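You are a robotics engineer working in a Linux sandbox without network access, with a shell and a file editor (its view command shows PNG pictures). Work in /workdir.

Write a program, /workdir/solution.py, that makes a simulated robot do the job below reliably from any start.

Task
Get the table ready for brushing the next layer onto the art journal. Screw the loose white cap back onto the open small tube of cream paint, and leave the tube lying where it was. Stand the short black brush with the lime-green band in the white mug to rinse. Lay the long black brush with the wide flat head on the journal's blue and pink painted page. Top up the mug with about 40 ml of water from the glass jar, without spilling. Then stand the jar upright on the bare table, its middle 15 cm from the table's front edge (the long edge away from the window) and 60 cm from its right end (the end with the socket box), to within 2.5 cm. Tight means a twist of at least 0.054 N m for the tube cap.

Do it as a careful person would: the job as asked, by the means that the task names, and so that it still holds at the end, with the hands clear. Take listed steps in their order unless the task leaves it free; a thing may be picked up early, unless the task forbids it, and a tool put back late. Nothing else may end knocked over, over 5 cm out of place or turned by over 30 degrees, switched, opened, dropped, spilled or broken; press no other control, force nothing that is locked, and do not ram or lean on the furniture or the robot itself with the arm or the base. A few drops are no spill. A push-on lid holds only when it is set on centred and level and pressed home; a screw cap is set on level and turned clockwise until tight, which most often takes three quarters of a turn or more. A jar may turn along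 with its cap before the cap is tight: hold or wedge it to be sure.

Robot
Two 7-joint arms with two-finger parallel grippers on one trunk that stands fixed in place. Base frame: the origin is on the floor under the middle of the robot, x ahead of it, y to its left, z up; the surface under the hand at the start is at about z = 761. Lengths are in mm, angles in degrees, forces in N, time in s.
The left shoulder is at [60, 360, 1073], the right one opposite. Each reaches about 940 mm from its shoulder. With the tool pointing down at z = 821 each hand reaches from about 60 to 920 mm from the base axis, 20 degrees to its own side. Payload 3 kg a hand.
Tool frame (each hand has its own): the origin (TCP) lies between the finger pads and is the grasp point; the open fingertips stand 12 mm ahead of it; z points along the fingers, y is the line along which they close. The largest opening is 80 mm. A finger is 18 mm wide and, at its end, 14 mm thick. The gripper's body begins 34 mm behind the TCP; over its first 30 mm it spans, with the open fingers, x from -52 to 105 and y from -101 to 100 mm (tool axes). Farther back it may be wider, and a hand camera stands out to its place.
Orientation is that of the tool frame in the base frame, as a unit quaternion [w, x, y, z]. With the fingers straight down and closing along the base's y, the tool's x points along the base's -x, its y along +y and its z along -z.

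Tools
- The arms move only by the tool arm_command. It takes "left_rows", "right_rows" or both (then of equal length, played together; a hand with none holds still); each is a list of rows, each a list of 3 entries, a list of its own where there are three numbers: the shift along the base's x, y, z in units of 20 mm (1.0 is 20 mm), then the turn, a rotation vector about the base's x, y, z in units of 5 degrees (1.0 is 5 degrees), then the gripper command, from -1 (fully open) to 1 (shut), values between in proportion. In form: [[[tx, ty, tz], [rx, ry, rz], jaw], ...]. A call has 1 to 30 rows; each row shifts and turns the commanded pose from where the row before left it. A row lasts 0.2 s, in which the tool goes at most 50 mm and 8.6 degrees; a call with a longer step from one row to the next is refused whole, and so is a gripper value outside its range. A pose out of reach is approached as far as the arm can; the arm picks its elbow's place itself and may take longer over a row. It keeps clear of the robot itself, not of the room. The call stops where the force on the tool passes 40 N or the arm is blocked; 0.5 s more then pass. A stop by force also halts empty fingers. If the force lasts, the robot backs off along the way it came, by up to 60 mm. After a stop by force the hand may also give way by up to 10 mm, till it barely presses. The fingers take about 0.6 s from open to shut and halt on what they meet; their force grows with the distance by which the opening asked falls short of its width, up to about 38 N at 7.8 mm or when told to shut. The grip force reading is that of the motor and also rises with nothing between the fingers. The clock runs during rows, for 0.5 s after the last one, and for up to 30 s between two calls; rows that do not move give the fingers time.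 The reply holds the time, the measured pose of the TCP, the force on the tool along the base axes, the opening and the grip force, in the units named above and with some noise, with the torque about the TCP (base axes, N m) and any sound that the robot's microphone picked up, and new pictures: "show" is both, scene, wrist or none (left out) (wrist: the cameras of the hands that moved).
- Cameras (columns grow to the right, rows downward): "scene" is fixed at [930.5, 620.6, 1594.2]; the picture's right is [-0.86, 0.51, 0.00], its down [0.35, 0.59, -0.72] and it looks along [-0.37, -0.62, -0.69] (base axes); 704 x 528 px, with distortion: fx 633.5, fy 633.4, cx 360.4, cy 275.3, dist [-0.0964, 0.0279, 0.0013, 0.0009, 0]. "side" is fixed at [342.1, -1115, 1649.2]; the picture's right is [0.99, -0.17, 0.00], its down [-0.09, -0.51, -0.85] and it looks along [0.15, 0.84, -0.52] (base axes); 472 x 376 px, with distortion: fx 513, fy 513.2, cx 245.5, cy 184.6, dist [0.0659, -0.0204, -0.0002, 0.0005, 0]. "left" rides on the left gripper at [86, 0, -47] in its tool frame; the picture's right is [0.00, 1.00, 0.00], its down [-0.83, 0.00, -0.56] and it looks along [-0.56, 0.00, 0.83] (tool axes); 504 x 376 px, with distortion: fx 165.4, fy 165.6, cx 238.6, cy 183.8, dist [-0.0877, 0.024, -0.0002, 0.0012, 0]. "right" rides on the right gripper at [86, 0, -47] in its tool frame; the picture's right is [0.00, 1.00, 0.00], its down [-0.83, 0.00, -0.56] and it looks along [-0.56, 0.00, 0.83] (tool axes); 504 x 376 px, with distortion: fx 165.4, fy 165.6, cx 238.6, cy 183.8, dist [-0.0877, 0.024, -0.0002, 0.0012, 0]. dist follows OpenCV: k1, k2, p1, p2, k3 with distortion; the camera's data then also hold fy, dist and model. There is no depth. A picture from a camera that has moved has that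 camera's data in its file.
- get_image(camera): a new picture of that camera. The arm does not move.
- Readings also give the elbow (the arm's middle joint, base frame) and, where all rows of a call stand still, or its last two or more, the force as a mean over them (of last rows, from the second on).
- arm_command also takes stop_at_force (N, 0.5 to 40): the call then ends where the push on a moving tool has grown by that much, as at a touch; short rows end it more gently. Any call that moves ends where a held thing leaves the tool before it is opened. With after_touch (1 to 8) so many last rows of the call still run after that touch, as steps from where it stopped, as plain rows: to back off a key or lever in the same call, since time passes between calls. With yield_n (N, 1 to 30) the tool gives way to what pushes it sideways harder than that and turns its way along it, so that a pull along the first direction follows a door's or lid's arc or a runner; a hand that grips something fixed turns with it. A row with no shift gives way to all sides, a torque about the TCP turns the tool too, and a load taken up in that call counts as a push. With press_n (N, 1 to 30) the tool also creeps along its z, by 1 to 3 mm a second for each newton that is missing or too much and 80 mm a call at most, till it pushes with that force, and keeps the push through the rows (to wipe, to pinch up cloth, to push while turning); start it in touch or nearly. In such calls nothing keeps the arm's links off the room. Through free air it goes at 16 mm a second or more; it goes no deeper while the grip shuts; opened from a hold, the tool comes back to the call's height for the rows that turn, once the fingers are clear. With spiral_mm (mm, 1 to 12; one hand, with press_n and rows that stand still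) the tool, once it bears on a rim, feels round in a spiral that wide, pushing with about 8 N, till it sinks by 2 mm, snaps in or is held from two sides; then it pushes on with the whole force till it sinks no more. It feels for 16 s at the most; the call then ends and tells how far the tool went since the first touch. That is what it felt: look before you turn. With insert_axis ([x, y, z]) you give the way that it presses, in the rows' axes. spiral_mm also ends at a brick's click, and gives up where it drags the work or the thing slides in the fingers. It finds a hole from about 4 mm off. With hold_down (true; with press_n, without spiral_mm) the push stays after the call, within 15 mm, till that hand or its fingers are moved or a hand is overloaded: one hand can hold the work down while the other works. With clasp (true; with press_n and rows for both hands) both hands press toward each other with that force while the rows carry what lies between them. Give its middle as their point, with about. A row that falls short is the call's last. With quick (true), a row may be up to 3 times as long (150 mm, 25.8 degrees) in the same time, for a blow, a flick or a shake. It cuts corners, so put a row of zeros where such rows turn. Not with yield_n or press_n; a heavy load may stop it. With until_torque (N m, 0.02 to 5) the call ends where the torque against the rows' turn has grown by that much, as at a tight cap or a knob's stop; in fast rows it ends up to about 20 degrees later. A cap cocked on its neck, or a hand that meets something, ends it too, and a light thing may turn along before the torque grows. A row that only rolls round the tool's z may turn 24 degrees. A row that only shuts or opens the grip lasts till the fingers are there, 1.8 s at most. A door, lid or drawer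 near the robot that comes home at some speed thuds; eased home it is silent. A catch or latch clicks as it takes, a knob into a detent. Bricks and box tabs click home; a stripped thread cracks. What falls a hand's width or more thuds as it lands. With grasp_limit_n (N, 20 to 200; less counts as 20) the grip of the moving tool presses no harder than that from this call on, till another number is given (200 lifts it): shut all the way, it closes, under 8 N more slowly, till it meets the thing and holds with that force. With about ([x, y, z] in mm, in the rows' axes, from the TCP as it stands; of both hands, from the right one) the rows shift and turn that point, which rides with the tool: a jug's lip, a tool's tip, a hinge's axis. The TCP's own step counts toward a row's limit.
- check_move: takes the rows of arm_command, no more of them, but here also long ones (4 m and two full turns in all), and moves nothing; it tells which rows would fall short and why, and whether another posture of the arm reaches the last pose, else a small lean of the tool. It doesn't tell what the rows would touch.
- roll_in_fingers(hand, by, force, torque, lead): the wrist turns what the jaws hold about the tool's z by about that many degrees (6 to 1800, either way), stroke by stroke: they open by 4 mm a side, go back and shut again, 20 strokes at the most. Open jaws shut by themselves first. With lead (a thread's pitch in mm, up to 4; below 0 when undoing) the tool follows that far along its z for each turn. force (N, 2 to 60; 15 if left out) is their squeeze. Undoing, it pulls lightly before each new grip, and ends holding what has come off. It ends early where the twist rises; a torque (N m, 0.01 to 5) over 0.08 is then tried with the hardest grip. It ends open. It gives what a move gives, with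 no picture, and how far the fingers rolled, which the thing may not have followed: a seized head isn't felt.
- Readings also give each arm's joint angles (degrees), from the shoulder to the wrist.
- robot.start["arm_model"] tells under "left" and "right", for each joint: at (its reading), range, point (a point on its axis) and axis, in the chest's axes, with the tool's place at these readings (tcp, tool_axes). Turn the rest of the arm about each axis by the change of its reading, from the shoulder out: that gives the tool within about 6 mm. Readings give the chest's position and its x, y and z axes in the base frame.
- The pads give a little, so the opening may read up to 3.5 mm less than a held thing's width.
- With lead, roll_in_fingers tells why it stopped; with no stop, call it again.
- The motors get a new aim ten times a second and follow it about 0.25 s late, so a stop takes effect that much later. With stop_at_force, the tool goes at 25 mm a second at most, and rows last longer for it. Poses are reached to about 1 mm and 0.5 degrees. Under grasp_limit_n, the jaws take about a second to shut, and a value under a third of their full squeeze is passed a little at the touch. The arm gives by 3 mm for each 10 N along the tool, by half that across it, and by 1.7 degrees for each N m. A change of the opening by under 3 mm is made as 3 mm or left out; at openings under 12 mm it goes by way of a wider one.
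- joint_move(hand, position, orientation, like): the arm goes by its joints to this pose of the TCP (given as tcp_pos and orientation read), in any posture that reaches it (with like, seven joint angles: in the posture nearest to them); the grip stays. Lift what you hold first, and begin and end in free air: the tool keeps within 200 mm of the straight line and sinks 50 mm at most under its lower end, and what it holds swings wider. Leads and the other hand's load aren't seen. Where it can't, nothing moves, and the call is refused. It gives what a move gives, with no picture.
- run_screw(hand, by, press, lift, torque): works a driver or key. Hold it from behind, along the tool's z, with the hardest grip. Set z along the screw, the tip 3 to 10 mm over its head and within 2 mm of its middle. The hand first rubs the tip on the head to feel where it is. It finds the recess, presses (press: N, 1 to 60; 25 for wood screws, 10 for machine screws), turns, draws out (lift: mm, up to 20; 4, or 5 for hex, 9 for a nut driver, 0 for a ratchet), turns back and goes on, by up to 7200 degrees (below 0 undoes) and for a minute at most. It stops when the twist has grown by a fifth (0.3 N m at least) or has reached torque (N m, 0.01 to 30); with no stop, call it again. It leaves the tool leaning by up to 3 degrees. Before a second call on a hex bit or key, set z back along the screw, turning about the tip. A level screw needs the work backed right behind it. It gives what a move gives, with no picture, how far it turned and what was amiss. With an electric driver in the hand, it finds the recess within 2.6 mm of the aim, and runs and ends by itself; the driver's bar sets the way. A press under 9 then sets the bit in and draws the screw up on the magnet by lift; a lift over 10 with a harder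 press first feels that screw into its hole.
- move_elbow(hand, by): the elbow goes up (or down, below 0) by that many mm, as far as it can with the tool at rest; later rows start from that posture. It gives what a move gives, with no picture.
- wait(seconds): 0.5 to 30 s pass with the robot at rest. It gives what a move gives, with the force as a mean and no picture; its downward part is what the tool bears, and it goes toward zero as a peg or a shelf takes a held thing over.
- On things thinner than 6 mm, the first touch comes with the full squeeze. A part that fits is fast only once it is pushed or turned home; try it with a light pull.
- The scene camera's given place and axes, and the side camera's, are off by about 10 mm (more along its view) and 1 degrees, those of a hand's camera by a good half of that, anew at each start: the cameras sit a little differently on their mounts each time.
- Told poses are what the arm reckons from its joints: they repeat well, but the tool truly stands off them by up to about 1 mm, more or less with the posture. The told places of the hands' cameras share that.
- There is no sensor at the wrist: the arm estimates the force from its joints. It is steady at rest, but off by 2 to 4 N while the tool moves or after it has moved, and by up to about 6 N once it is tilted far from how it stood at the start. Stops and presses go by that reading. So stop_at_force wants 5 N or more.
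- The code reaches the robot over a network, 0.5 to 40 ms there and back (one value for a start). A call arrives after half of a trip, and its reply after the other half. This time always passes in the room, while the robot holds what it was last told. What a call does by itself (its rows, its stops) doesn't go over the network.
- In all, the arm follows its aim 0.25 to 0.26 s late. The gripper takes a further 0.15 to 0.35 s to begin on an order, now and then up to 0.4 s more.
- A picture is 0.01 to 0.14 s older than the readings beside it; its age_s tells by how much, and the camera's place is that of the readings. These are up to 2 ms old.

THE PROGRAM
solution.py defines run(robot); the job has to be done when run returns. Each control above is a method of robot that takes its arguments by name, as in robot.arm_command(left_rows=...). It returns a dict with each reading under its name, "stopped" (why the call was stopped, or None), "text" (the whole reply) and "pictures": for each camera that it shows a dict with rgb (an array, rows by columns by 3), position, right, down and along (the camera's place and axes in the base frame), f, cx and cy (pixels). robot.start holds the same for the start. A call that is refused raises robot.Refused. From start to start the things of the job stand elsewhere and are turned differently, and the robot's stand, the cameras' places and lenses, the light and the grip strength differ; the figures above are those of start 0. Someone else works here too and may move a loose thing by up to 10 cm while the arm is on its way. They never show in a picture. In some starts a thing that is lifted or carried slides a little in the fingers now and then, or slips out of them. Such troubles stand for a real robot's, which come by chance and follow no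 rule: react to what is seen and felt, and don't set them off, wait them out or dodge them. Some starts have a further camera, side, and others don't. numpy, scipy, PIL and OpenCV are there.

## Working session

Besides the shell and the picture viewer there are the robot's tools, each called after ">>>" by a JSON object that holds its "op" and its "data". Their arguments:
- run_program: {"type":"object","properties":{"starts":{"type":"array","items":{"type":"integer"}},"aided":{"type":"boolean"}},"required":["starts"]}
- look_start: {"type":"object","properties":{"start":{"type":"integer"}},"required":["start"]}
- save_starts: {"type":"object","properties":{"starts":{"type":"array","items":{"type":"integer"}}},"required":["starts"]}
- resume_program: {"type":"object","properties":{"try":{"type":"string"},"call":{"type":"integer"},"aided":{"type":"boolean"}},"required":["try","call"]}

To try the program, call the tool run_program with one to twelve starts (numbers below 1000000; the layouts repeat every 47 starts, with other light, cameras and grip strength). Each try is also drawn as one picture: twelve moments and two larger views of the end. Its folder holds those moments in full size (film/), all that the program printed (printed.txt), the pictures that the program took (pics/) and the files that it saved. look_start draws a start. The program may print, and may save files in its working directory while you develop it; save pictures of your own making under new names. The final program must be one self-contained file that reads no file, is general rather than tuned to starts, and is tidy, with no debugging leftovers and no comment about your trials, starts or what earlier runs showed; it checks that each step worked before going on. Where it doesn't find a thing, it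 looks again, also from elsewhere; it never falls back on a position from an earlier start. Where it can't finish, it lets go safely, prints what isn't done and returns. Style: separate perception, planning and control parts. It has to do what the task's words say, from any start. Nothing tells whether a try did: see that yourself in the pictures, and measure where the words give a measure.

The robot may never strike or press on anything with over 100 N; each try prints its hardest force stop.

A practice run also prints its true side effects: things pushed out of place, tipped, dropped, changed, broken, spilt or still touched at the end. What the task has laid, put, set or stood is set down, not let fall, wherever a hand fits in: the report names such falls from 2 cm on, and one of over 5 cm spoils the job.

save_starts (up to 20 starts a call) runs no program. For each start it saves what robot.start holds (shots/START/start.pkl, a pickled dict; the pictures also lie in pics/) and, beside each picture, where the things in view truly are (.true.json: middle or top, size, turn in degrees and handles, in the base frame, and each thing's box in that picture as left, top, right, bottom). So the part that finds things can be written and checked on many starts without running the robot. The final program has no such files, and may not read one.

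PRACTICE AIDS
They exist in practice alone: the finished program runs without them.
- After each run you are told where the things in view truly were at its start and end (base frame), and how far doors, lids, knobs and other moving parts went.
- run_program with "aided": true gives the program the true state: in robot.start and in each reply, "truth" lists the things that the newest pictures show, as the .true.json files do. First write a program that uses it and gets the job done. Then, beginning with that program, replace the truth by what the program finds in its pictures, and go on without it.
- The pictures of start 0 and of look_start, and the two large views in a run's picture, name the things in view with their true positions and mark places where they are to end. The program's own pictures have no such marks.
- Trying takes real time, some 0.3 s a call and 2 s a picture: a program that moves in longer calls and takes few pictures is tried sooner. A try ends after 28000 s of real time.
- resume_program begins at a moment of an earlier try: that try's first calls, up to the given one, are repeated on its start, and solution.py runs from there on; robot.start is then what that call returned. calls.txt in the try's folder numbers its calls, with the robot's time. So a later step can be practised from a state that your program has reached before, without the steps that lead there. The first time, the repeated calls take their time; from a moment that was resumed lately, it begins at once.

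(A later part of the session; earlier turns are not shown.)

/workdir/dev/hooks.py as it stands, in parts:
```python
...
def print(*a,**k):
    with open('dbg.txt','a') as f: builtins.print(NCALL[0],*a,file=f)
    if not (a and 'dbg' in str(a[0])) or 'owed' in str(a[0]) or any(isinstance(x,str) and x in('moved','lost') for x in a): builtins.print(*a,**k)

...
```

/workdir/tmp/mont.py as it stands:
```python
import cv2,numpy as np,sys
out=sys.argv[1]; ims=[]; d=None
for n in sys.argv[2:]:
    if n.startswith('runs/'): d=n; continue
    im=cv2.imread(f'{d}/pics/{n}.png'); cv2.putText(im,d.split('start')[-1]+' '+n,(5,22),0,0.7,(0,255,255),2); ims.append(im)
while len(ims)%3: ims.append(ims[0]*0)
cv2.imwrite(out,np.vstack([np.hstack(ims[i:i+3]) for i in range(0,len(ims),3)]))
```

View /workdir/tmp/m.png

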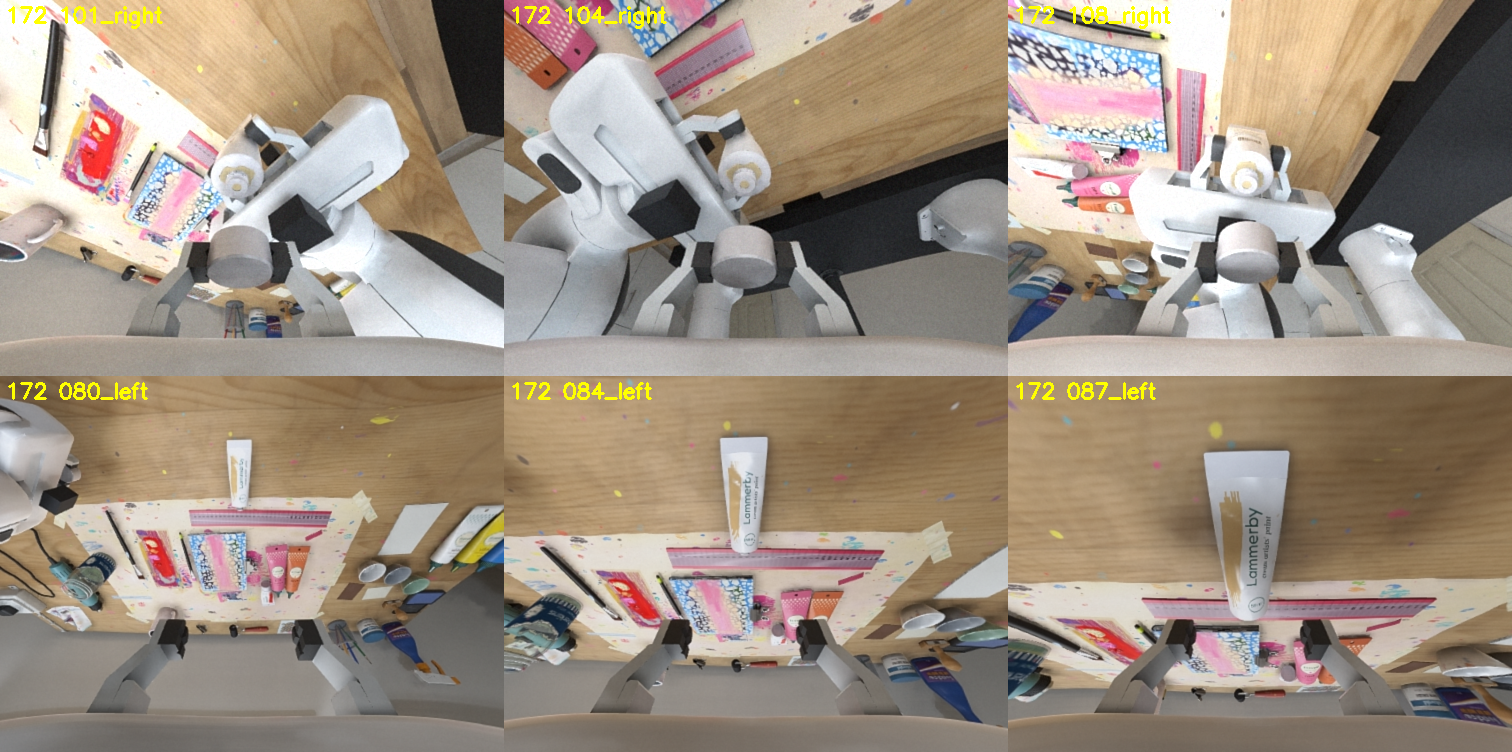

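```bash
cd /workdir; grep -n "capped" src/*.py; sed -n 140,345p src/p4_control.py
```

```text
src/p1_geometry.py:72:    capped: bool = False
src/p2d.py:121:            if name == "cap" and scene.capped or name == "short brush" and standing is not None:
src/p4_control.py:349:        if scene.capped:
src/p4_control.py:422:        self.scene.capped = True
                self.move_joints(stop, its_posture)
            self.move_joints(goal, posture)

    def open(self, width):
        self.load, self.jaw = None, float(np.clip(1 - width / 40, -1, 1))
        self.stay(3)

    def shut(self, limit=GENTLE_GRIP):
        self.jaw = 1.0
        if self.stay(3, grasp_limit_n=limit):
            self.stay(3)

    def let_go(self):
        """Lowers what is held till it rests on something, and opens."""
        self.feel(shifted(self.pose, UP * (TABLE + FINGER_TIP - self.pose[2, 3])), slow=10)
        self.open(80)

    def rise(self):
        """Goes up clear of all things, straight or else away from the shoulder, then to travel height."""
        for slant in (0.0, 0.4):
            here = self.pose
            if here[2, 3] < TABLE + TRAVEL_HEIGHT - 20:
                outward = heading(yaw_of(here[:3, 3] - self.arm.shoulder))
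                clear = shifted(here, (UP + slant * outward) * max(0.0, TABLE + 220 - here[2, 3]))
                self.play(eased_steps([here, clear, overhead(self.arm, clear, TABLE + TRAVEL_HEIGHT)], 45.0, 8.0))
            if self.pose[2, 3] > TABLE + TRAVEL_HEIGHT - 60:
                return
        raise Mishap(f"the {self.side} hand could not rise")

    def park(self):
        if not self.parked:
            self.rise()
            self.swing(parking_pose(self.arm))
            self.parked = True

    def picture(self, pause):
        self.call("wait", seconds=pause)
        return self.robot.get_image(camera=self.side)["pictures"][self.side]


class Job:
    """The steps of the task. Each checks its result, and can be begun anew after a mishap."""

    def __init__(self, robot):
        readings = dict(robot.start)
        self.hands = {side: Hand(robot, readings, side) for side in SIDES}
        self.arms = {side: hand.arm for side, hand in self.hands.items()}
        self.scene = Scene()
        self.sight = Sight(self.scene)
        self.tube_home = None
        self.first_volume = None
        self.swivel_allowed = 2.15
        self.rakes_left, self.turnovers_left = 3, 4

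    def persist(self, step):
        """Tries a step until it is done; after a mishap all is put down and the table is surveyed again."""
        for attempt in range(ATTEMPTS):
            try:
                if attempt or not self.scene.things:
                    self.put_all_down()
                    self.survey()
                step()
                return True
            except (Mishap, ValueError) as mishap:
                print(f"trouble: {mishap}")
        return False

    def finish(self):
        """Leaves both hands empty and clear of the table."""
        for remaining in range(TRIES, -1, -1):
            try:
                if remaining > 1:
                    self.put_all_down()
                for hand in self.hands.values():
                    if hand.load:
                        hand.let_go()
                    hand.park()
                return
            except (Mishap, ValueError) as mishap:
                print(f"trouble: {mishap}")

    def put_all_down(self):
        ways = {"cap": self.put_cap_down, "tipped cap": Hand.let_go, "tube": self.put_tube_home, "jar": self.put_jar_aside,
                "short brush": self.lay_brush_aside, "long brush": self.lay_brush_aside}
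        for hand in (self.hands["right"], self.hands["left"]):
            if hand.load:
                ways[hand.load.name](hand)

    # ---- looking and getting there

    def look(self, hand, pause=0.5):
        picture = hand.picture(pause)
        view = self.sight.view(hand.side, picture, hand.pose, hand.width)
        if hand.load and hand.load.name in BRUSH_LENGTH:
            view.blank(carried(hand.pose, brush_hull(hand.load.name, hand.load.held)))
        return view

    def survey(self):
        views = []
        for tour in (SURVEY, SECOND_SURVEY):
            for side, stops in tour.items():
                views += self.look_around(self.hands[side], stops)
            missing = self.sight.take_in(views)
            if not missing:
                return
        raise Mishap("not found: " + ", ".join(missing))

    def look_around(self, hand, stops):
        self.make_way_for(hand)
        views = []
        for x, y, yaw, pitch, roll in stops:
            goal = pose([x, y, TABLE + SURVEY_HEIGHT], tool_axes(yaw, pitch, roll))
            if not views or roll:
                hand.rise()
                hand.swing(overhead(hand.arm, goal, TABLE + TRAVEL_HEIGHT))
            if not views:
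                hand.open(80)
            hand.glide(goal)
            views.append(self.look(hand))
        return views

    def make_way_for(self, hand):
        for other in self.hands.values():
            if other is not hand and not other.load:
                other.park()

    def enter(self, route, name):
        """Brings the route's hand to the first pose of the route, in the planned posture."""
        if route is None:
            raise Mishap(f"there is no safe way for the {name}")
        hand = self.hands[route.side]
        self.make_way_for(hand)
        hand.rise()
        hand.swing(route.poses["entry"], route.postures["entry"])
        return hand

    def close_in(self, name, plan):
        """Comes down to just over a thing, looking on the way; plans anew if something has been moved.

        Gives the hand, the route and the shift and turn by which the thing was found off its planned place.
        """
        for _ in range(TRIES):
            planned, route = dict(self.scene.things), plan()
            hand, views = self.enter(route, name), []
            if not hand.load:
                hand.open(route.opening)
            for stage in [stage for stage in ("entry", "above", "near") if stage in route.poses]:
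                if views:
                    hand.glide(route.poses[stage])
                views.append(self.look(hand))
                if not self.sight.follow(name, views) and stage != "entry":
                    raise Mishap(f"the {name} is no longer where it was")
                if any(spot.differs(planned[other]) for other, spot in self.scene.things.items()):
                    break
            else:
                return hand, route, displacement(name, planned[name], self.scene.things[name])
        raise Mishap(f"the {name} could not be approached")

    def fetch(self, name, plan, least, most):
        """Takes a round thing or the tube, checks its width and lifts it; gives the hand and its route."""
        hand, route, correction = self.close_in(name, plan)
        near, final, lifted = (correction @ route.poses[stage] for stage in ("near", "final", "lifted"))
        hand.glide(near, between(near, final, 0.2), shift=15.0)
        if hand.feel(final, slow=6) > 3:
            hand.glide(near, shift=15.0)
            raise Mishap(f"the fingers met something on the way to the {name}")
        hand.shut()
        width = hand.width
        if not least < width < most:
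            hand.open(route.opening)
            hand.glide(near, shift=15.0)
            raise Mishap(f"the fingers closed to {width:.0f} mm on the {name}")
        if name == "jar":
            hand.shut(FULL_GRIP)
        spot, hand.load = self.scene.things.pop(name), Load(name, width, route.notes.get("held"))
        if name == "tube" and self.tube_home is None:
            self.tube_home = spot
        hand.glide(lifted, shift=10.0)
        return hand, route

    def pass_on(self, giver, offer, route):
        """The route's hand takes what the giver holds out; the giver lets go only if the other hand has it too."""
        load = giver.load
        taker = self.enter(route, load.name)
        taker.open(route.opening)
        taker.glide(route.poses["above"], route.poses["near"], shift=25.0)
        if taker.feel(route.poses["final"], slow=12) < 3:
            taker.shut()
        giver.check_load()
        if taker.width < 2.5 or abs(taker.width - load.width) > 5:
            taker.open(route.opening)
            taker.glide(route.poses["near"], shift=15.0)
            raise Mishap(f"the {load.name} could not be passed to the other hand")
        taker.load = Load(load.name, taker.width, route.notes.get("held"))
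        giver.open(offer.opening)
        giver.glide(offer.poses["withdrawn"], shift=15.0)

    def confirm(self, name, expected, reach, views):
        """Checks that a thing that has been let go is seen where it should be."""
        self.scene.things[name] = expected
        if not self.sight.follow(name, views) or self.scene.things[name].distance(expected) > reach:
            raise Mishap(f"the {name} is not where it was put")

    # ---- the cap

    def cap_tube(self):
```

```bash
cd /workdir; grep -n "def recover" -B2 -A75 src/p4_control.py; sed -n '/^def tube_grip/,/^def plan_cap_grip/p;/^def plan_tube_grip/,/^def plan_toppling/p' src/p3_planning.py | head -170; grep -n "NECK_IN_HAND\|CAPPING_AXES\|CAP_HEIGHT\b" src/p1_geometry.py src/p3_planning.py | head
```

```text
def tube_grip(tube):
    return pose(tube.point(TABLE + TUBE_GRIP_HEIGHT, TUBE_GRIP_AHEAD), tool_axes(tube.yaw, TUBE_SLOPE))


def tube_transfer(level, other, round_about):
    """Two poses between a hold of the level tube and another hold of it, and the cost of that way round."""
    yaw = yaw_of(level[:, :3, 1]) - 90
    way = wrap(yaw_of(other[:, :3, 1]) - 90 - yaw)
    way = way - 360 * np.sign(way) * round_about
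    pitch = np.degrees(np.arccos((-other[:, 2, 2]).clip(-1, 1)))
    turned, tipped = (pose((level + share * (other - level))[:, :3, 3] * [1, 1, 0] + UP * height[:, None], tool_axes(yaw + share * way, lean))
                      for share, lean, height in ((0.45, TUBE_SLOPE, level[:, 2, 3] + 15), (0.8, pitch / 2, other[:, 2, 3])))
    return turned, tipped, np.where(np.abs(way) < 300, np.abs(way) / 180, np.inf)


def tube_options(arm, poses, cost, held):
    """Routes with the tube; held is the tool's pose as seen from the plain grip of tube_grip."""
    held = np.broadcast_to(held, (len(cost), 4, 4))
    crimp = carried(np.linalg.inv(held), np.array([[TUBE_GRIP_AHEAD + TUBE_LENGTH / 2, y, 0] for y in (-26, 0, 26)]))
    return Options(arm, poses, cost, 66, "final", crimp, ("lifted", "turned", "tipped", "shown"), {"held": held})


def plan_tube_grip(arm, scene):
def plan_tube_grip(arm, scene):
    """Takes the tube and holds it neck up over the bare table, the fingers towards the other arm."""
    """Takes the tube and holds it neck up over the bare table, the fingers towards the other arm."""
    x, y, height, yaw, round_about = combinations([60.0, 20, 100], [0.0, 60, 120], [150.0, 175, 200], [-90.0, -75, -105], [0, 1])
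    x, y, height, yaw, round_about = combinations([60.0, 20, 100], [0.0, 60, 120], [150.0, 175, 200], [-90.0, -75, -105], [0, 1])
    shown = pose(np.stack([scene.jar_goal.x + x, y, TABLE + height], -1), tool_axes(yaw, 90))
    shown = pose(np.stack([scene.jar_goal.x + x, y, TABLE + height], -1), tool_axes(yaw, 90))
    grips = np.tile(tube_grip(scene.things["tube"]), (len(x), 1, 1))
    grips = np.tile(tube_grip(scene.things["tube"]), (len(x), 1, 1))
    near = shifted(grips, UP * 55)
    near = shifted(grips, UP * 55)
    turned, tipped, cost = tube_transfer(near, shown, round_about)
    turned, tipped, cost = tube_transfer(near, shown, round_about)
    poses = descent(arm, grips, near) | {"lifted": near, "turned": turned, "tipped": tipped, "shown": shown}
    poses = descent(arm, grips, near) | {"lifted": near, "turned": turned, "tipped": tipped, "shown": shown}
    cost = cost + np.abs(x - 60) / 80 + np.abs(y - 40) / 150 + (height - 150) / 60 + np.abs(yaw + 90) / 30
    cost = cost + np.abs(x - 60) / 80 + np.abs(y - 40) / 150 + (height - 150) / 60 + np.abs(yaw + 90) / 30
    return cheapest([feasible_routes(tube_options(arm, poses, cost, np.eye(4)), Relief(scene, ["tube"]))])
    return cheapest([feasible_routes(tube_options(arm, poses, cost, np.eye(4)), Relief(scene, ["tube"]))])




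def plan_tube_return(arm, scene, start, posture, held, home):
def plan_tube_return(arm, scene, start, posture, held, home):
    starts, finals = np.tile(start @ np.linalg.inv(held), (2, 1, 1)), np.tile(tube_grip(home), (2, 1, 1))
    starts, finals = np.tile(start @ np.linalg.inv(held), (2, 1, 1)), np.tile(tube_grip(home), (2, 1, 1))
    near = shifted(finals, UP * 55)
    near = shifted(finals, UP * 55)
    turned, tipped, cost = tube_transfer(near, starts, np.arange(2))
    turned, tipped, cost = tube_transfer(near, starts, np.arange(2))
    poses = {"start": starts, "tipped": tipped, "turned": turned, "near": near, "final": finals}
    poses = {"start": starts, "tipped": tipped, "turned": turned, "near": near, "final": finals}
    options = tube_options(arm, {name: plain @ held for name, plain in poses.items()}, cost, held)
    options = tube_options(arm, {name: plain @ held for name, plain in poses.items()}, cost, held)
    return cheapest([feasible_routes(options, Relief(scene, ["tube"]), posture)])
    return cheapest([feasible_routes(options, Relief(scene, ["tube"]), posture)])




def plan_tube_laying(arm, scene, held, home):
def plan_tube_laying(arm, scene, held, home):
    """Brings the held tube down to its home from travel height."""
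    """Brings the held tube down to its home from travel height."""
    finals = (tube_grip(home) @ held)[None]
    finals = (tube_grip(home) @ held)[None]
    options = tube_options(arm, descent(arm, finals, shifted(finals, UP * 55)), np.zeros(1), held)
    options = tube_options(arm, descent(arm, finals, shifted(finals, UP * 55)), np.zeros(1), held)
    return cheapest([feasible_routes(options, Relief(scene, ["tube"]))])
    return cheapest([feasible_routes(options, Relief(scene, ["tube"]))])




def plan_tube_shift(arms, scene, home):
def plan_tube_shift(arms, scene, home):
    """Takes a strayed tube in any way that lets the hand lay it back at its home."""
    """Takes a strayed tube in any way that lets the hand lay it back at its home."""
    lean, roll = combinations([0.0, 18, -18, 33, -33], [0.0, 180])
    lean, roll = combinations([0.0, 18, -18, 33, -33], [0.0, 180])
    held = pose(-UP * np.abs(lean)[:, None] / 10, turn([0, 1, 0], lean) @ turn(UP, roll))
    held = pose(-UP * np.abs(lean)[:, None] / 10, turn([0, 1, 0], lean) @ turn(UP, roll))
    grips, relief, routes = tube_grip(scene.things["tube"]) @ held, Relief(scene, ["tube"]), []
    grips, relief, routes = tube_grip(scene.things["tube"]) @ held, Relief(scene, ["tube"]), []
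    for arm in arms.values():
    for arm in arms.values():
        poses = descent(arm, grips, shifted(grips, UP * 55)) | {"lifted": shifted(grips, UP * 55)}
        poses = descent(arm, grips, shifted(grips, UP * 55)) | {"lifted": shifted(grips, UP * 55)}
        routes += feasible_routes(tube_options(arm, poses, np.abs(lean) / 20, held), relief)
        routes += feasible_routes(tube_options(arm, poses, np.abs(lean) / 20, held), relief)
    return with_sequel(routes, lambda route: posture_kind(route, "lifted"),
    return with_sequel(routes, lambda route: posture_kind(route, "lifted"),
                       lambda route: plan_tube_return(arms[route.side], scene, route.poses["lifted"], route.postures["lifted"],
                       lambda route: plan_tube_return(arms[route.side], scene, route.poses["lifted"], route.postures["lifted"],
                                                      route.notes["held"], home))
                                                      route.notes["held"], home))




def plan_toppling(arms, scene):
def plan_toppling(arms, scene):
    """Sets the shut fingers on the upper edge of a tube that rests on the other, and draws that edge sideways."""
    tube, relief = scene.things["edgewise tube"], Relief(scene, ["edgewise tube"])
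    side, swerve, pitch, roll = combinations([90.0, -90], np.arange(0.0, 360, 45), [0.0, 15, 30], [0.0, 180])
    across, axes = heading(tube.yaw + side), tool_axes(tube.yaw + swerve, pitch, roll)
    finals = pose(tube.point(TABLE + 34, 22 - TUBE_LENGTH / 2) - FINGER_TIP * axes[..., 2], axes)
    later = {"drawn": shifted(finals, 36 * across), "lifted": shifted(finals, 36 * across + UP * 50)}
    cost = pitch / 15 + ~relief.is_free(tube.point(0.0, [-50, 0, 50]) + 40 * across[:, None])
    return cheapest(feasible_routes(Options(arm, descent(arm, finals, shifted(finals, UP * 36)) | later, cost, 0, "final"), relief)
                    for arm in arms.values())


def brush_grip(scene, name, shape):
    """Pinches of a lying brush, one for each row of shape: distance from the tip, pitch, roll, cant and skew.

    Also gives where the brush's tip and end then are in the tool frame, and the way to a close journal edge.
    """
    brush, length, radius = scene.things[name], BRUSH_LENGTH[name], BRUSH_RADIUS[name]
    reach, pitch, roll, cant, skew = shape.T
    page = scene.things["page"]
    floor = TABLE + PAGE_HEIGHT * on_page(page, brush.point(0.0))
    opening = brush_opening(np.abs(skew).max())
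    axes = turn(brush.along, cant) @ tool_axes(brush.yaw, pitch, roll)
    lowest = (finger_points(opening) @ np.swapaxes(axes, 1, 2))[..., 2].min(1)
    upward = turn(brush.along, cant) @ UP
    position = brush.point(floor + radius, length / 2 - reach) + upward * ((0.8 - radius - lowest) / upward[:, 2])[:, None]
    held = carried(np.linalg.inv(pose(position, axes)), brush.point(floor + radius, [length / 2, -length / 2]))
    outward = heading(brush.yaw + 90) * np.sign((page.point(0.0) - position) @ heading(brush.yaw + 90))[:, None]
    along, gaps = combinations([-FINGER_HALF_WIDTH, FINGER_HALF_WIDTH], np.arange(0, 30, 0.25))
    blocked = on_page(page, position[:, None] + along[:, None] * brush.along + gaps[:, None] * outward[:, None], 1.0)
    slack = np.where(blocked & (floor == TABLE), gaps, np.inf).min(1) - FINGER_THICKNESS - radius
    squeeze = (opening / 2 - radius - 0.45 * slack).clip(0, opening / 2 - radius + 0.5)
    return pose(position - outward * squeeze[:, None], turn(UP, skew) @ axes), held, outward * (squeeze > 2)[:, None]


def brush_opening(skew):
    return 22.0 + 0.4 * abs(skew)


def shove_by_turning(relief, grips, held, skew):
    """How far a brush may push something aside as a skewed pinch turns it."""
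    rod = carried(grips, rod_points(held))
    travel = np.linalg.norm(rod - grips[:, None, :3, 3], axis=-1) * abs(np.radians(skew))
    return (travel * (relief.grown[1][relief.GRID.cells(rod)] > TABLE + 2 * PAGE_HEIGHT)).max(1)


def misses_near(scene, grips, skew):
    """How often a pinch like each of these has failed."""
    places = np.reshape([place for place, its_skew in scene.missed_pinches if its_skew == skew], (-1, 3))
    return (np.linalg.norm(grips[:, None, :3, 3] - places, axis=-1) < 22).sum(1)


def brush_grip_options(arm, scene, relief, name, from_tip, cost_of, skew):
    shape = np.stack(combinations(from_tip, [0.0, -12, 12, -22, 22, -30, 30, -37, 37, -44, 44], [0.0, 180],
                                  np.array([0.0, -1.3, 1.3]) * BRUSH_RADIUS[name], [skew]), -1)
    grips, held, _ = brush_grip(scene, name, shape)
    riding_up = (np.abs(shape[:, 1]) > 15) * ((np.abs(shape[:, 1]) + abs(skew) - 60).clip(0) / 15) ** 2
    cost = cost_of(shape[:, 0]) + (shape[:, 1] / 25) ** 2 + np.abs(shape[:, 3]) / 4 + (skew / 20) ** 2 + riding_up
    misses = misses_near(scene, grips, skew)
    cost += shove_by_turning(relief, grips, held, skew) / 8 + 6 * misses
    by_corners = (shape[:, 1] != 0) & (shape[:, 0] > BRUSH_LENGTH[name] - 45)
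    return Options(arm, descent(arm, grips, shifted(grips, UP * 40)), cost, brush_opening(skew), "final",
                   notes={"held": held, "shape": shape, "skew": shape[:, 4], "misses": misses, "by corners": by_corners})


src/p1_geometry.py:27:CAP_RADIUS, CAP_HEIGHT = 18.0, 19.0
src/p3_planning.py:8:NECK_IN_HAND = np.array([TUBE_GRIP_AHEAD - TUBE_LENGTH / 2, 0.0, 1.2])
src/p3_planning.py:10:CAPPING_AXES = tool_axes(CAPPING_YAW)
src/p3_planning.py:139:            self.add_rod(spot.point(CAP_HEIGHT), spot.point(CAP_HEIGHT), CAP_RADIUS)
src/p3_planning.py:416:    finals = offered @ pose(UP * (2 * CAP_GRIP_HEIGHT - CAP_HEIGHT), turn(UP, [90.0, -90]) @ TOOL_DOWN)
```

```bash
cd /workdir; sed -n 1,230p src/p2d.py; sed -n 1,30p src/p3_planning.py; sed -n 60,85p src/p1_geometry.py
```

```text
def find_neck(views, guess):
    """The tip of the upright tube's neck, where a dot of paint lies in a white ring."""
    def score(tips, _=None):
        dot, white = (np.array([view.colours(tips[:, None] + ring(radius, 0, 12)) @ YELLOW for view in views]) for radius in (1.5, 4.3))
        return np.nan_to_num(np.tanh(dot - white)).mean((0, 2))

    across = np.arange(-12, 12.1, 1.5)
    tips = guess + points_at(across, across, np.arange(-21, 12.1, 1.5))
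    tip = climb(score, tips[score(tips).argmax()], [1, 1, 1], (0.8, 0.4, 0.2))
    return tip if score(tip[None])[0] > 0.45 else None


def standing_frames(mug, stances):
    """Frames of the short brush in the mug, given the side on which it leans on the rim and the place of its tip."""
    rim = mug.point(TABLE + MUG_HEIGHT) + heading(stances[:, 0]) * (MUG_BORE - 4)
    tip = mug.point(TABLE + MUG_FLOOR + 3) + heading(stances[:, 0]) * stances[:, 1:2] + heading(stances[:, 0] + 90) * stances[:, 2:]
    down = unit(tip - rim)
    level = unit(np.cross(UP, down))
    return pose(tip - down * BRUSH_LENGTH["short brush"] / 2, np.stack([down, level, np.cross(down, level)], -1))


def find_standing_brush(views, mug, least_score):
    """The tip and the end of the short brush as it leans in the mug, if it is there."""
    def score(stances, spread):
        return evidence(views, lambda eye, gap: lime_band_cues(eye, gap, -30, 0.0), standing_frames(mug, stances), spread)[0]

    stances = np.stack(combinations(np.arange(0.0, 360, 6), np.arange(-38, 1, 9.5), np.arange(-27, 28, 9)), -1)
    stances = stances[np.hypot(stances[:, 1], stances[:, 2]) < MUG_BORE + 2]
    fits = np.array([climb(score, stances[i], [2, 2, 2], (1.5, 0.7)) for i in np.argsort(-score(stances, 3.0))[:6]])
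    scores = score(fits, 0.0)
    ends = carried(standing_frames(mug, fits)[scores.argmax()], np.outer([0.5, -0.5], X_AXIS) * BRUSH_LENGTH["short brush"])
    return ends if scores.max() > least_score else None


def band_has_shifted(before, after):
    """Whether the lime band of the pinched short brush shows elsewhere between the fingers than it did before."""
    def band_row(view):
        window = view.outline_mask(carried(view.tool, points_at([-36, 36], [-4, 4], [-4, 16])))
        lime = window * ((view.raw - view.camera.cast) @ LIME)
        rows = np.nonzero(lime > max(0.7, lime.max() / 2))[0]
        return rows.mean() if len(rows) > 5 else np.nan

    return abs(np.nan_to_num(band_row(after)) - band_row(before)) > 4


def head_roll(view, brush):
    """How far the head of the long brush on the page is seen to be rolled, from the line at which its bristles begin."""
    def cues(_eye, gap):
        return [border(points_at(100, np.linspace(-7, 7, 11), 2), -X_AXIS, RED, gap)]

    def score(stances, spread):
        return evidence([view], cues, lying @ pose(stances * [1, 1, 0], turn(X_AXIS, stances[:, 2])), spread)[0]

    lying = shifted(frame_of(brush), UP * (TABLE + PAGE_HEIGHT + 6))
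    stances = points_at(np.arange(-8, 8.1, 1), [-2, 0, 2], np.arange(-48, 48.1, 6))
    best = climb(score, stances[score(stances, 1.0).argmax()], [1, 0, 6], (0.5, 0.25, 0.12))
    return abs(best[2]) if score(best[None], 0.0)[0] > 0.15 else 0.0


def find_held_jar(view, held):
    """The tool's pose in the frame of the jar, which may have slid between the pads, from the bright rings of its neck."""
    def frames(slides):
        return view.tool @ shifted(np.linalg.inv(held), slides)

    def score(slides, spread):
        return evidence([view], glass_ring_cues, frames(slides), spread)[0]

    slides = points_at(np.arange(-24, 24.1, 1.5), 0, np.arange(-12, 12.1, 1.5))
    fits = np.array([climb(score, start, [1, 0.5, 1], (1.0, 0.5, 0.25)) for start in (np.zeros(3), slides[score(slides, 1.0).argmax()])])
    scores = score(fits, 0.0) - [0, 0.03]
    return np.linalg.inv(frames(fits)[scores.argmax()]) @ view.tool if scores.max() > 0.25 else held


def water_level(view, spot):
    """How high the water stands in the jar, seen from above; None if its outline is not clear.

    The jar's rings tell how far off it is. The water is a green disc with a dark edge.
    """
    def rings(shifts, spread):
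        return evidence([view], glass_ring_cues, pose(spot.point(TABLE) + shifts, np.eye(3)), spread)[0]

    def outline(shifts, _=None):
        inner, edge, beside, outer = (view.colours(base + shifts[:, None] + ring(WATER_RADIUS + offset, 0, 72))
                                      for offset in (-1.2, -0.45, 0.45, 1.5))
        green_within, green_without = (np.tanh(4 * colours @ GREEN + 1.2) for colours in (inner, outer))
        return np.nan_to_num(np.tanh(5 * (edge - beside) @ DARK).clip(0) + (green_within - green_without) / 2).mean(1)

    base = spot.point(TABLE) + climb(rings, np.zeros(3), [1, 1, 1], (1.0, 0.5, 0.25, 0.12))
    across = np.arange(-1.5, 1.6, 0.5)
    shifts = points_at(across, across, np.arange(25, 88.1, 1))
    best = climb(outline, shifts[outline(shifts).argmax()], [0.5, 0.5, 1], (0.4, 0.2, 0.1))
    return float(best[2]) if outline(best[None])[0] > 0.5 else None


class Sight:
    """Keeps the scene up to date from the pictures that the hands take."""
    WORK_AREA = Grid(290, 1080, -560, 560, 2.0)
    LEAST_STRICTNESS = 0.75
    UPSET = {"cap": ("tipped cap", 0.64, 0.74), "tube": ("edgewise tube", 0.74, 0.66)}

    def __init__(self, scene):
        self.scene = scene
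        self.cameras = {side: Camera() for side in SIDES}
        self.strictness = 1.0

    def view(self, side, picture, tool, opening):
        return View(self.cameras[side], picture, tool, opening)

    def take_in(self, views):
        """Reads the whole table from the views of a survey; gives the names of what it could not find.

        Fainter evidence will do for a thing that is where it was last seen, and after surveys in vain.
        """
        scene, things, standing = self.scene, {}, None
        if scene.clutter is None:
            calibrate(views)
            balance_colours(views)
        for name in THINGS:
            if name == "cap" and scene.capped or name == "short brush" and standing is not None:
                continue
            name, spot, score = self.search(views, name, things.get("page"))
            things[name] = spot
            unmoved = name in scene.things and scene.things[name].distance(spot) < 12
            if score < LOOKS[name].least_score * (0.6 if unmoved else self.strictness):
                self.strictness = max(self.LEAST_STRICTNESS, self.strictness - 0.04)
                return [name]
            if name == "mug":
                things[name] = replace(spot, yaw=handle_direction(views, spot))
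                strictness = self.strictness if scene.standing_brush is None else self.LEAST_STRICTNESS
                standing = find_standing_brush(views, things[name], 0.35 * strictness)
        scene.jar_goal = scene.jar_goal or find_jar_goal(views, things["page"])
        if scene.jar_goal is None:
            return ["the table's edges"]
        scene.things, scene.standing_brush, self.strictness = things, standing, 1.0
        scene.cap_upturned = "cap" in things and is_upturned(views, things["cap"], things["page"])
        scene.clutter = find_clutter(views, scene)
        return []

    def search(self, views, name, page):
        """The name, the best spot and the score of a thing. A cap or tube that fits badly may be standing on its edge."""
        known = [self.scene.things[name]] if name in self.scene.things else []
        spot, score = best_fit(views, name, spots_on_table(views, name, self.WORK_AREA, page, 8) + known, page)
        if name in self.UPSET:
            upset_name, doubtful, convincing = self.UPSET[name]
            upset = score < doubtful and self.search(views, upset_name, page)
            if upset and upset[2] > max(score, convincing * self.strictness):
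                return upset
        return name, spot, score

    def follow(self, name, views):
        """Updates a thing from ever newer views, and the tall things near it; tells whether the thing is still to be seen."""
        for other in {"mug", "jar"} & set(self.scene.things) - {name}:
            self.relocate(other, views[-1], 0.45)
        found = self.relocate(name, views[-1], LOOKS[name].least_score)
        if found == "in place":
            spot, score = fitted(views, name, self.scene.things[name], self.scene.things["page"])
            if score > LOOKS[name].least_score:
                self.put(name, spot)
        return found != "lost"

    def relocate(self, name, view, least_score):
        """Checks a thing against one view, and looks round for it where its known place fits less than well."""
        known, page = self.scene.things[name], self.scene.things["page"]
        if share_seen([view], name, known, page) < 0.5:
            return "hidden"
        score = fitted([view], name, known, page)[1]
        if score < least_score + 0.1:
            spot, better = best_fit([view], name, spots_nearby([view], name, known, page), page)
            if better > max(score + 0.2, least_score) and share_seen([view], name, spot, page) > 0.6:
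                self.put(name, spot)
                return "moved"
        return "in place" if score > 0.6 * least_score else "lost"

    def put(self, name, spot):
        scene, known = self.scene, self.scene.things[name]
        if LOOKS[name].round:
            spot = replace(spot, yaw=known.yaw)
        elif name in ("page", "tipped cap"):
            spot = replace(spot, yaw=known.yaw + wrap(2 * (spot.yaw - known.yaw)) / 2)
        if name == "mug" and scene.standing_brush is not None:
            scene.standing_brush = scene.standing_brush + spot.point(0.0) - known.point(0.0)
        scene.things[name] = spot
# ======================================================================================
# Planning
# ======================================================================================

TRAVEL_HEIGHT = 330.0
FINGER_TIP, FINGER_HALF_WIDTH, FINGER_THICKNESS = 12.0, 9.0, 14.0
CAP_GRIP_HEIGHT, TUBE_GRIP_HEIGHT, TUBE_GRIP_AHEAD = 13.5, 14.5, 18.0
NECK_IN_HAND = np.array([TUBE_GRIP_AHEAD - TUBE_LENGTH / 2, 0.0, 1.2])
CAPPING_YAW = 100.0
CAPPING_AXES = tool_axes(CAPPING_YAW)
LEANING_TILT, LEANING = 20.0, {"back": 40.0, "least": 70.0}
POURING_TILTS = {"brim": 38.0, "flowing": 62.0, "peak": 84.0}
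ELBOW_SWING = np.array([-0.7, 0, 1, 0, -0.8, 0, 0])
PEERING_HEIGHT = 55.0
WEIR_RATE, WEIR_HOLDS_BACK = 0.00206, 6.0
JAR_GRIP_HEIGHT, JAR_NECK_GRIP_HEIGHT, JAR_LIFTS = 84.0, 124.5, (34.0, 115.0)


def box_points(low, high, spacing):
    axes = [np.linspace(a, b, int(np.ceil((b - a) / spacing)) + 1) for a, b in zip(low, high)]
    points = np.stack(combinations(*axes), -1)
    return points[((points == low) | (points == high)).any(1)]


HAND_BODY = np.vstack([box_points([-24, -102, -100], [24, 102, -34], 24),
                       box_points([-52, -22, -85], [-26, 22, -34], 26),
                       box_points([62, -24, -95], [106, 24, -34], 24)]
                      + [ring(52, z, 12) for z in (-110, -140, -170)])
ARM_BALL = np.vstack([ring(62, 0, 12), ring(44, -44, 8), [[0, 0, -62]]])
JAR_SHELL = np.vstack([ring(JAR_RADIUS, z, 16) for z in (0, 24, 48, 72, 96)]
    def distance(self, other):
        return float(np.hypot(self.x - other.x, self.y - other.y))

    def differs(self, other, reach=10.0, angle=15.0):
        return self.distance(other) > reach or abs(wrap(self.yaw - other.yaw)) > angle


@dataclass
class Scene:
    """All that is known of the table."""
    things: dict = field(default_factory=dict)
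    clutter: np.ndarray = None
    capped: bool = False
    cap_upturned: bool = False
    standing_brush: np.ndarray = None
    head_askew: bool = False
    jar_goal: Spot = None
    missed_pinches: list = field(default_factory=list)


def unit(v):
    v = np.asarray(v, float)
    return v / np.maximum(np.linalg.norm(v, axis=-1, keepdims=True), 1e-9)


def wrap(degrees):
```

```bash
cd /workdir; grep -n "^def \|^class " src/p2b.py src/p2c.py; sed -n '/^def find_neck/,/^def [a-z_]*(.*):$/p' src/p2*.py | head -60; sed -n '/^def neck_viewpoints/,/^def plan/p' src/p3_planning.py | head -20; cat runs/069_start172/printed.txt | head -30; tail -30 src/p4_control.py; cat dev/hooks.py
```

```text
src/p2b.py:12:class Cue:
src/p2b.py:20:def points_at(x, y, z):
src/p2b.py:24:def border(points, outward, tone, gap, weight=1.0):
src/p2b.py:28:def flanks(eye, centres, widths, depths, tone, gap, weight=1.0):
src/p2b.py:37:def drum_outline(eye, radius, height):
src/p2b.py:44:def cap_cues(eye, gap):
src/p2b.py:49:def bore_cues(_eye, _gap):
src/p2b.py:54:def tipped_cap_cues(eye, gap):
src/p2b.py:64:def tube_flanks(eye, gap, edgewise=False):
src/p2b.py:73:def tube_cues(eye, gap):
src/p2b.py:79:def handle_cue(eye, along, radii, height, gap):
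src/p2b.py:84:def lime_band_cues(eye, gap, stop, height=4.5):
src/p2b.py:91:def short_brush_cues(eye, gap):
src/p2b.py:96:def long_brush_cues(eye, gap):
src/p2b.py:104:def mug_cues(_eye, gap):
src/p2b.py:110:def glass_ring_cues(eye, gap):
src/p2b.py:122:def jar_cues(eye, gap):
src/p2b.py:130:def page_cues(_eye, gap):
src/p2b.py:139:class Looks:
src/p2b.py:177:def evidence(views, cues, frames, spread=0.0):
src/p2b.py:195:def climb(score, start, scales, steps):
src/p2b.py:208:def top_view(views, grid, z, tone):
src/p2b.py:218:def median_of(layers):
src/p2b.py:224:def likely_spots(views, looks, grid, floor, count):
src/p2b.py:244:def resting_frames(name, places, page):
src/p2b.py:258:def fitted(views, name, spot, page, steps=(3.0, 1.5, 0.7, 0.3)):
src/p2b.py:269:def best_fit(views, name, spots, page):
src/p2b.py:274:def spots_on_table(views, name, grid, page, count):
src/p2b.py:279:def spots_nearby(views, name, spot, page):
src/p2b.py:287:def share_seen(views, name, spot, page):
src/p2b.py:291:def is_upturned(views, cap, page):
src/p2c.py:3:def likeness(colours, tint, tolerance):
src/p2c.py:8:def table_edge(views, inside, yaws, length, reach):
src/p2c.py:25:def find_jar_goal(views, page):
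src/p2c.py:33:def handle_direction(views, mug):
src/p2c.py:52:def height_map(views, hidden):
src/p2c.py:83:def find_clutter(views, scene):
def find_neck(views, guess):
    """The tip of the upright tube's neck, where a dot of paint lies in a white ring."""
    def score(tips, _=None):
        dot, white = (np.array([view.colours(tips[:, None] + ring(radius, 0, 12)) @ YELLOW for view in views]) for radius in (1.5, 4.3))
        return np.nan_to_num(np.tanh(dot - white)).mean((0, 2))

    across = np.arange(-12, 12.1, 1.5)
    tips = guess + points_at(across, across, np.arange(-21, 12.1, 1.5))
    tip = climb(score, tips[score(tips).argmax()], [1, 1, 1], (0.8, 0.4, 0.2))
    return tip if score(tip[None])[0] > 0.45 else None


def standing_frames(mug, stances):
def neck_viewpoints(neck):
    """Tool poses from which the camera sees the upright neck past the held cap."""
    axes = tool_axes(CAPPING_YAW + np.array([-60.0, 55, 0]))
    return pose(neck - axes @ [30.0, 0, 34], axes)


def plan_cap_grip(arm, scene):
start [481.9, 59.8, 968.2] 34.3 [481.8, 60.4, 909.2] 39.7
0 the grip shut on nothing 140.0 [482.8, 58.8, 964.3] 0.0 186.8
t: 186.8
left_tcp_pos: [481.3, 60.3, 910.2]
left_orientation: [0.503, 0.501, 0.498, -0.498]
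left_ft_force: [1.4, -2.2, 1.8]
left_mean force: [1.38, -2.18, 1.86]
left_wrist_torque: [0.22, 0.35, 0.02]
left_grip_width: 35.1
left_grip_force: 16.5
left_joint angles: [-34.5, 34.7, 48.1, 137.1, 90.3, 63.9, -164.2]
left_elbow: [280.0, 437.0, 1301.9]
right_tcp_pos: [482.8, 58.8, 964.3]
right_orientation: [0.0, 0.94, -0.342, 0.002]
right_ft_force: [1.3, -0.4, 0.1]
right_mean force: [1.3, -0.51, 0.12]
right_wrist_torque: [-0.03, 0.26, 0.0]
right_grip_width: 0.0
right_grip_force: 18.6
right_joint angles: [-19.3, 39.4, 72.5, 112.8, -43.8, 61.5, -67.0]
right_elbow: [293.1, -358.0, 1301.0]
chest position: [0.2, -0.1, 1073.1]
chest axes: [[1.0, 0.0, 0.0], [0.0, 1.0, 0.0], [0.0, 0.0, 1.0]]
fingers rolled: 140.0
strokes: 2
stopped: the grip shut on nothing
[{'name': 'small cream paint tube', 'centre': [482.0, 54.0, 835.0], 'size': [46.0, 35.0, 132.0], 'yaw': -179.0, 'tilt': 3, 'foot_top_z': [768.0, 902.0]}, {'name': 'tube cap', 'centre': [482.0, 51.0, 904.0], 'size': [36.0, 36.0, 19.0], 'yaw': -145.0, 'tilt': 3, 'foot_top_z': [893.0, 915.0]}, {'name': 'cream paint dab', 'centre': [639.0, -112.0, 765.0], 'moves': 'slides', 'axis': [0.0, 0.0, -1.0], 'now': -0.0, 'shut_open': [0.0, 1.0]}]
1 the jaws are shut, and hold nothing 0.0 [482.8, 58.8, 964.3] 0.0 188.9
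t: 188.9
left_tcp_pos: [481.3, 60.3, 910.2]
            raise Mishap("the jar had to be stood down on the way")
        hand.glide(*(route.poses[stage] for stage in ("level", "midway", "above")), shift=20.0, spin=4.0)
        base = route.poses["final"] @ np.linalg.inv(hand.load.held)
        final = base @ find_held_jar(self.look(hand), hand.load.held)
        hand.glide(shifted(final, UP * 20), shift=12.0, spin=4.0)
        self.stand_jar(hand, final)
        views = [self.look(hand)]
        hand.glide(route.poses["away"])
        self.confirm("jar", Spot(*base[:2, 3]), 12, views + [self.look(hand)])

    @staticmethod
    def stand_jar(hand, final):
        """Lowers the jar till it touches, making sure of an early touch with more force, and lets it go."""
        if hand.feel(shifted(final, -UP * 8), slow=18, force=5.0) > 14:
            hand.feel(shifted(final, -UP * 8), slow=18, force=8.0)
        hand.open(80)
        hand.glide(backed_off(hand.pose), shift=12.0)


def run(robot):
    job = Job(robot)
    steps = {"screw the cap onto the tube": job.cap_tube,
             "stand the short brush in the mug": job.stand_short_brush,
             "lay the long brush on the page": job.lay_long_brush,
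             "top up the mug and stand the jar in its place": job.pour_and_set_jar}
    undone = list(itertools.dropwhile(lambda task: job.persist(steps[task]), steps))
    job.finish()
    if job.scene.head_askew:
        undone.append("settle the long brush's head flat on the page")
    print("not done: " + "; ".join(undone) if undone else "all done")


# ---- development hooks
import pickle,sys,time,traceback
TRUTH={}; SHOTS=[]; JOB=[]; NCALL=[0]; LOG=[]
WATCH=('small cream paint tube','lime-banded brush','wide flat brush','rinsing mug','water jar','art journal','cap')
class Spy:
    def __init__(s,robot):
        s.r=robot; s.start=robot.start; s.Refused=robot.Refused; s.note(robot.start)
    def note(s,r):
        for t in r.get('truth') or []:
            n=t['name']
            if n=='tube cap': n='cap' if 33<max(t['size'])<40 and min(t['size'])>17 and sorted(t['size'])[1]>33 else 'othercap'
            o=TRUTH.get(n)
            if o and n in WATCH and JOB and np.linalg.norm(np.subtract(o['centre'],t['centre']))>12:
                d=[np.round(h.pose[:3,3]-o['centre']) for h in JOB[0].hands.values()]
                if all(np.linalg.norm(x)>30 or h.jaw<1 for x,h in zip(d,JOB[0].hands.values())) and all(h.jaw<1 for h in JOB[0].hands.values()): print('  MOVED',n,o['centre'],o['yaw'],'->',t['centre'],t['yaw'],'call',NCALL[0],'hands',*d)
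            TRUTH[n]=t
    def __getattr__(s,n):
        f=getattr(s.r,n)
        def g(**k):
            NCALL[0]+=1; r=f(**k); s.note(r)
            LOG.append((NCALL[0],n,k,{a:b for a,b in r.items() if a not in('pictures',)}))
            for l in r['text'].split('\n'):
                if any(w in l for w in('sound','hear','thud','click','crack')): print('  SOUND',NCALL[0],l[:150])
            if r.get('stopped') and 'stop_at_force' not in k: print('  STOP',NCALL[0],n,r['stopped'])
            if n=='get_image':
                fr=sys._getframe(); names=[]
                while fr: names.append(fr.f_code.co_name); fr=fr.f_back
                names=[x for x in names if x not in('g','_w','picture','look','<listcomp>','<lambda>')]
                h=JOB[0].hands.get(k['camera'])
                SHOTS.append(dict(call=NCALL[0],side=k['camera'],pic=r['pictures'][k['camera']],truth=r.get('truth'),where=names[:names.index('run')][::-1] if 'run' in names else names,
                    poses={a:b.pose for a,b in JOB[0].hands.items()},pose=h.pose if h else None,width=h.width if h else None,t=JOB[0].hands['left'].readings['t'],things=dict((a,(b.x,b.y,b.yaw)) for a,b in JOB[0].scene.things.items())))
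            return r
        return g
_init=Job.__init__
def _i(self,robot): _init(self,robot); JOB.append(self)
Job.__init__=_i
_run=run
def run(robot):
    t0=time.process_time()
    try: _run(Spy(robot))
    except Exception: traceback.print_exc(limit=-3,file=sys.stdout)
    finally:
        pickle.dump(SHOTS,open('looks.pkl','wb')); pickle.dump(LOG,open('log.pkl','wb')); print('cpu',round(time.process_time()-t0))
import builtins
def print(*a,**k):
    with open('dbg.txt','a') as f: builtins.print(NCALL[0],*a,file=f)
    if not (a and 'dbg' in str(a[0])) or 'owed' in str(a[0]) or any(isinstance(x,str) and x in('moved','lost') for x in a): builtins.print(*a,**k)

def _wrap(owner,name,tell):
    f=owner[name] if isinstance(owner,dict) else getattr(owner,name)
    def g(*a,**k):
        r=f(*a,**k)
        t=tell(r,*a,**k)
        if t is not None: print('  dbg',sys._getframe(1).f_code.co_name,name,*t)
        return r
    if isinstance(owner,dict): owner[name]=g
    else: setattr(owner,name,g)
_r=lambda x:None if x is None else np.round(np.array(x,float),1)
_G=globals()
_wrap(_G,'best_fit',lambda r,v,n,*a:(n,_r([r[0].x,r[0].y,r[0].yaw]),round(r[1],2)))
_wrap(_G,'find_neck',lambda r,v,g:(None if r is None else _r(r-g),))
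_wrap(_G,'water_level',lambda r,*a:(_r(r),))
_wrap(_G,'find_held_jar',lambda r,v,h:(_r((r-h)[:3,3]),))
_wrap(_G,'brush_grip',lambda r,s,n,sh:(n,sh[0],_r(r[2][0])) if len(sh)==1 else None)
_wrap(Hand,'feel',lambda r,h,*a,**k:(h.side,_r(r)))
_wrap(Hand,'shut',lambda r,h,*a,**k:(h.side,h.width,h.reading('grip_force')))
_wrap(Hand,'call',lambda r,h,c,**k:(r['fingers rolled'],) if c=='roll_in_fingers' else None)
_wrap(Sight,'relocate',lambda r,s,n,*a:(n,r,s.scene.things[n]) if r in('moved','lost') else None)
_wj=Job.water_in_jar
def _w(self):
    v=_wj(self); print('  dbg owed',round(40-((self.first_volume or v)-v),1),round(v,1)); return v
Job.water_in_jar=_w
```

```bash
cd /workdir; grep -h "find_neck" runs/*/dbg.txt | grep -v None | sed 's/.*\[//;s/\]//' | python -c "
import sys,numpy as np
a=np.array([[float(x) for x in l.split()] for l in sys.stdin]); print(len(a)); print(a.mean(0),a.std(0)); print(np.percentile(a,[0,5,50,95,100],axis=0))"; grep -h "dbg screw_on call" runs/*/dbg.txt | awk '{print $NF}' | sort -n | tr '\n' ' '; sed -n '/^def waiting_pose/,/^def neck_viewpoints/p;/^def plan_cap_grip/,/^def plan_cap_return/p;/^def overhead/,/^def [a-z]*_/p' src/p3_planning.py; grep -n "def postures" -A22 src/p*.py; python tmp/mont.py tmp/m.png runs/068_start172 129_left 136_left 139_left
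```

```text
94
[0.15744681 0.07021277 0.05638298] [0.82610202 0.89607059 1.83816273]
[[ -1.5    -2.1   -10.3  ]
 [ -1.1    -1.3    -3.395]
 [  0.2     0.      0.5  ]
 [  1.37    1.57    1.7  ]
 [  1.7     2.1     2.6  ]]
-170.0 427.0 437.0 437.0 446.0 451.0 451.0 452.0 452.0 452.0 452.0 452.0 452.0 452.0 452.0 452.0 452.0 452.0 452.0 452.0 452.0 452.0 452.0 452.0 452.0 452.0 452.0 452.0 452.0 452.0 452.0 452.0 452.0 452.0 452.0 452.0 452.0 452.0 452.0 452.0 452.0 452.0 452.0 452.0 453.0 453.0 453.0 453.0 453.0 453.0 453.0 453.0 453.0 453.0 453.0 459.0 459.0 462.0 463.0 463.0 463.0 463.0 463.0 463.0 463.0 463.0 463.0 463.0 463.0 463.0 463.0 463.0 463.0 463.0 463.0 463.0 463.0 463.0 463.0 463.0 464.0 464.0 464.0 464.0 504.0 529.0 529.0 529.0 529.0 530.0 555.0 555.0 581.0 581.0 720.0 def overhead(arm, poses, height):
    """Easy poses at the given height, from which the hand can come down to these poses."""
    offset = poses[..., :3, 3] - arm.shoulder
    distance = np.linalg.norm(offset[..., :2], axis=-1, keepdims=True)
    position = arm.shoulder + offset * distance.clip(330, 700) / distance
    position[..., 2] = height
    fingers = poses[..., :3, 2]
    lean = np.degrees(np.arccos((-fingers[..., 2]).clip(-1, 1)))
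    return pose(position, turn(unit(np.cross(UP, fingers)), 0.4 * lean) @ poses[..., :3, :3])


def descent(arm, final, approach):
    """The poses by which a hand comes from travel height to a final pose."""
    above = shifted(approach, UP * 90)
    return {"entry": overhead(arm, above, TABLE + TRAVEL_HEIGHT), "above": above, "near": approach, "final": final}


def cheapest(route_lists):
    return min(itertools.chain(*route_lists), key=lambda route: route.cost, default=None)


def cost_with_load(route):
def waiting_pose(scene):
    """Where the right hand waits with the cap, low over the bare table."""
    return pose([scene.jar_goal.x + 25, -190, TABLE + 55], tool_axes(40))


def neck_viewpoints(neck):
def plan_cap_grip(arm, scene):
    yaw, = combinations(np.arange(-120.0, 181, 15))
    grips = pose(scene.things["cap"].point(TABLE + CAP_GRIP_HEIGHT), tool_axes(yaw))
    poses = descent(arm, grips, shifted(grips, UP * 45))
    neck = np.array([scene.jar_goal.x + 60, 60, TABLE + 200])
    later = {"waiting": waiting_pose(scene)} | {f"view {i}": stop for i, stop in enumerate(neck_viewpoints(neck))}
    poses |= {"lifted": poses["near"]} | {name: np.tile(stop, (len(yaw), 1, 1)) for name, stop in later.items()}
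    return cheapest([feasible_routes(Options(arm, poses, np.abs(yaw - 20) / 180, 56, "final"), Relief(scene, ["cap"]))])


def plan_cap_return(arm, scene, start, posture):
src/p3_planning.py:82:    def postures(self, goals, swivels=0.0, twists=0.0):
src/p3_planning.py-83-        """One posture for each goal, found from an elbow swung sideways by the swivel and a twisted forearm."""
src/p3_planning.py-84-        q = np.tile([0.0, 40, 0, 95, 0, 50, 0], (len(goals), 1))
src/p3_planning.py-85-        q[:, 0], q[:, 4] = yaw_of(goals[:, :3, 3] - self.shoulder), twists
src/p3_planning.py-86-        q = np.radians(q + np.multiply.outer(swivels, ELBOW_SWING))
src/p3_planning.py-87-        facing = np.swapaxes(self.forward(q)[0][:, :3, :3], 1, 2) @ goals[:, :3, :3]
src/p3_planning.py-88-        q[:, 6] = np.arctan2(facing[:, 1, 0] - facing[:, 0, 1], facing[:, 0, 0] + facing[:, 1, 1])
src/p3_planning.py-89-        q, error, _ = self.approach(q, goals, 22)
src/p3_planning.py-90-        middle = (self.low + self.high) / 2
src/p3_planning.py-91-        return middle + np.radians(wrap(np.degrees(q - middle))), error
src/p3_planning.py-92-
src/p3_planning.py-93-    def strain(self, q, joints):
src/p3_planning.py-94-        """Cost of nearing a joint limit, full stretch, full fold or the trunk; infinite beyond them."""
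src/p3_planning.py-95-        room, elbow = np.degrees(np.minimum(q - self.low, self.high - q)), np.degrees(q[:, 3])
src/p3_planning.py-96-        room[:, 3] = np.minimum(elbow - 30, room[:, 3] - 6)
src/p3_planning.py-97-        inward = (200 - joints[:, 3, 1] * np.sign(self.shoulder[1])).clip(0)
src/p3_planning.py-98-        cost = ((1 - room / 15).clip(0) ** 2).sum(1) * 4 + ((elbow - 143).clip(0) / 10) ** 2 + (inward / 100) ** 2
src/p3_planning.py-99-        return np.where(room.min(1) < 2, np.inf, cost)
src/p3_planning.py-100-
src/p3_planning.py-101-    def reaches(self, goals):
src/p3_planning.py-102-        """Whether upper arm and forearm are long enough for these tool poses."""
src/p3_planning.py-103-        elbow, wrist = self.points[3], self.points[5]
src/p3_planning.py-104-        x, y, z = carried(np.linalg.inv(self.tool), wrist[None])[0]
```

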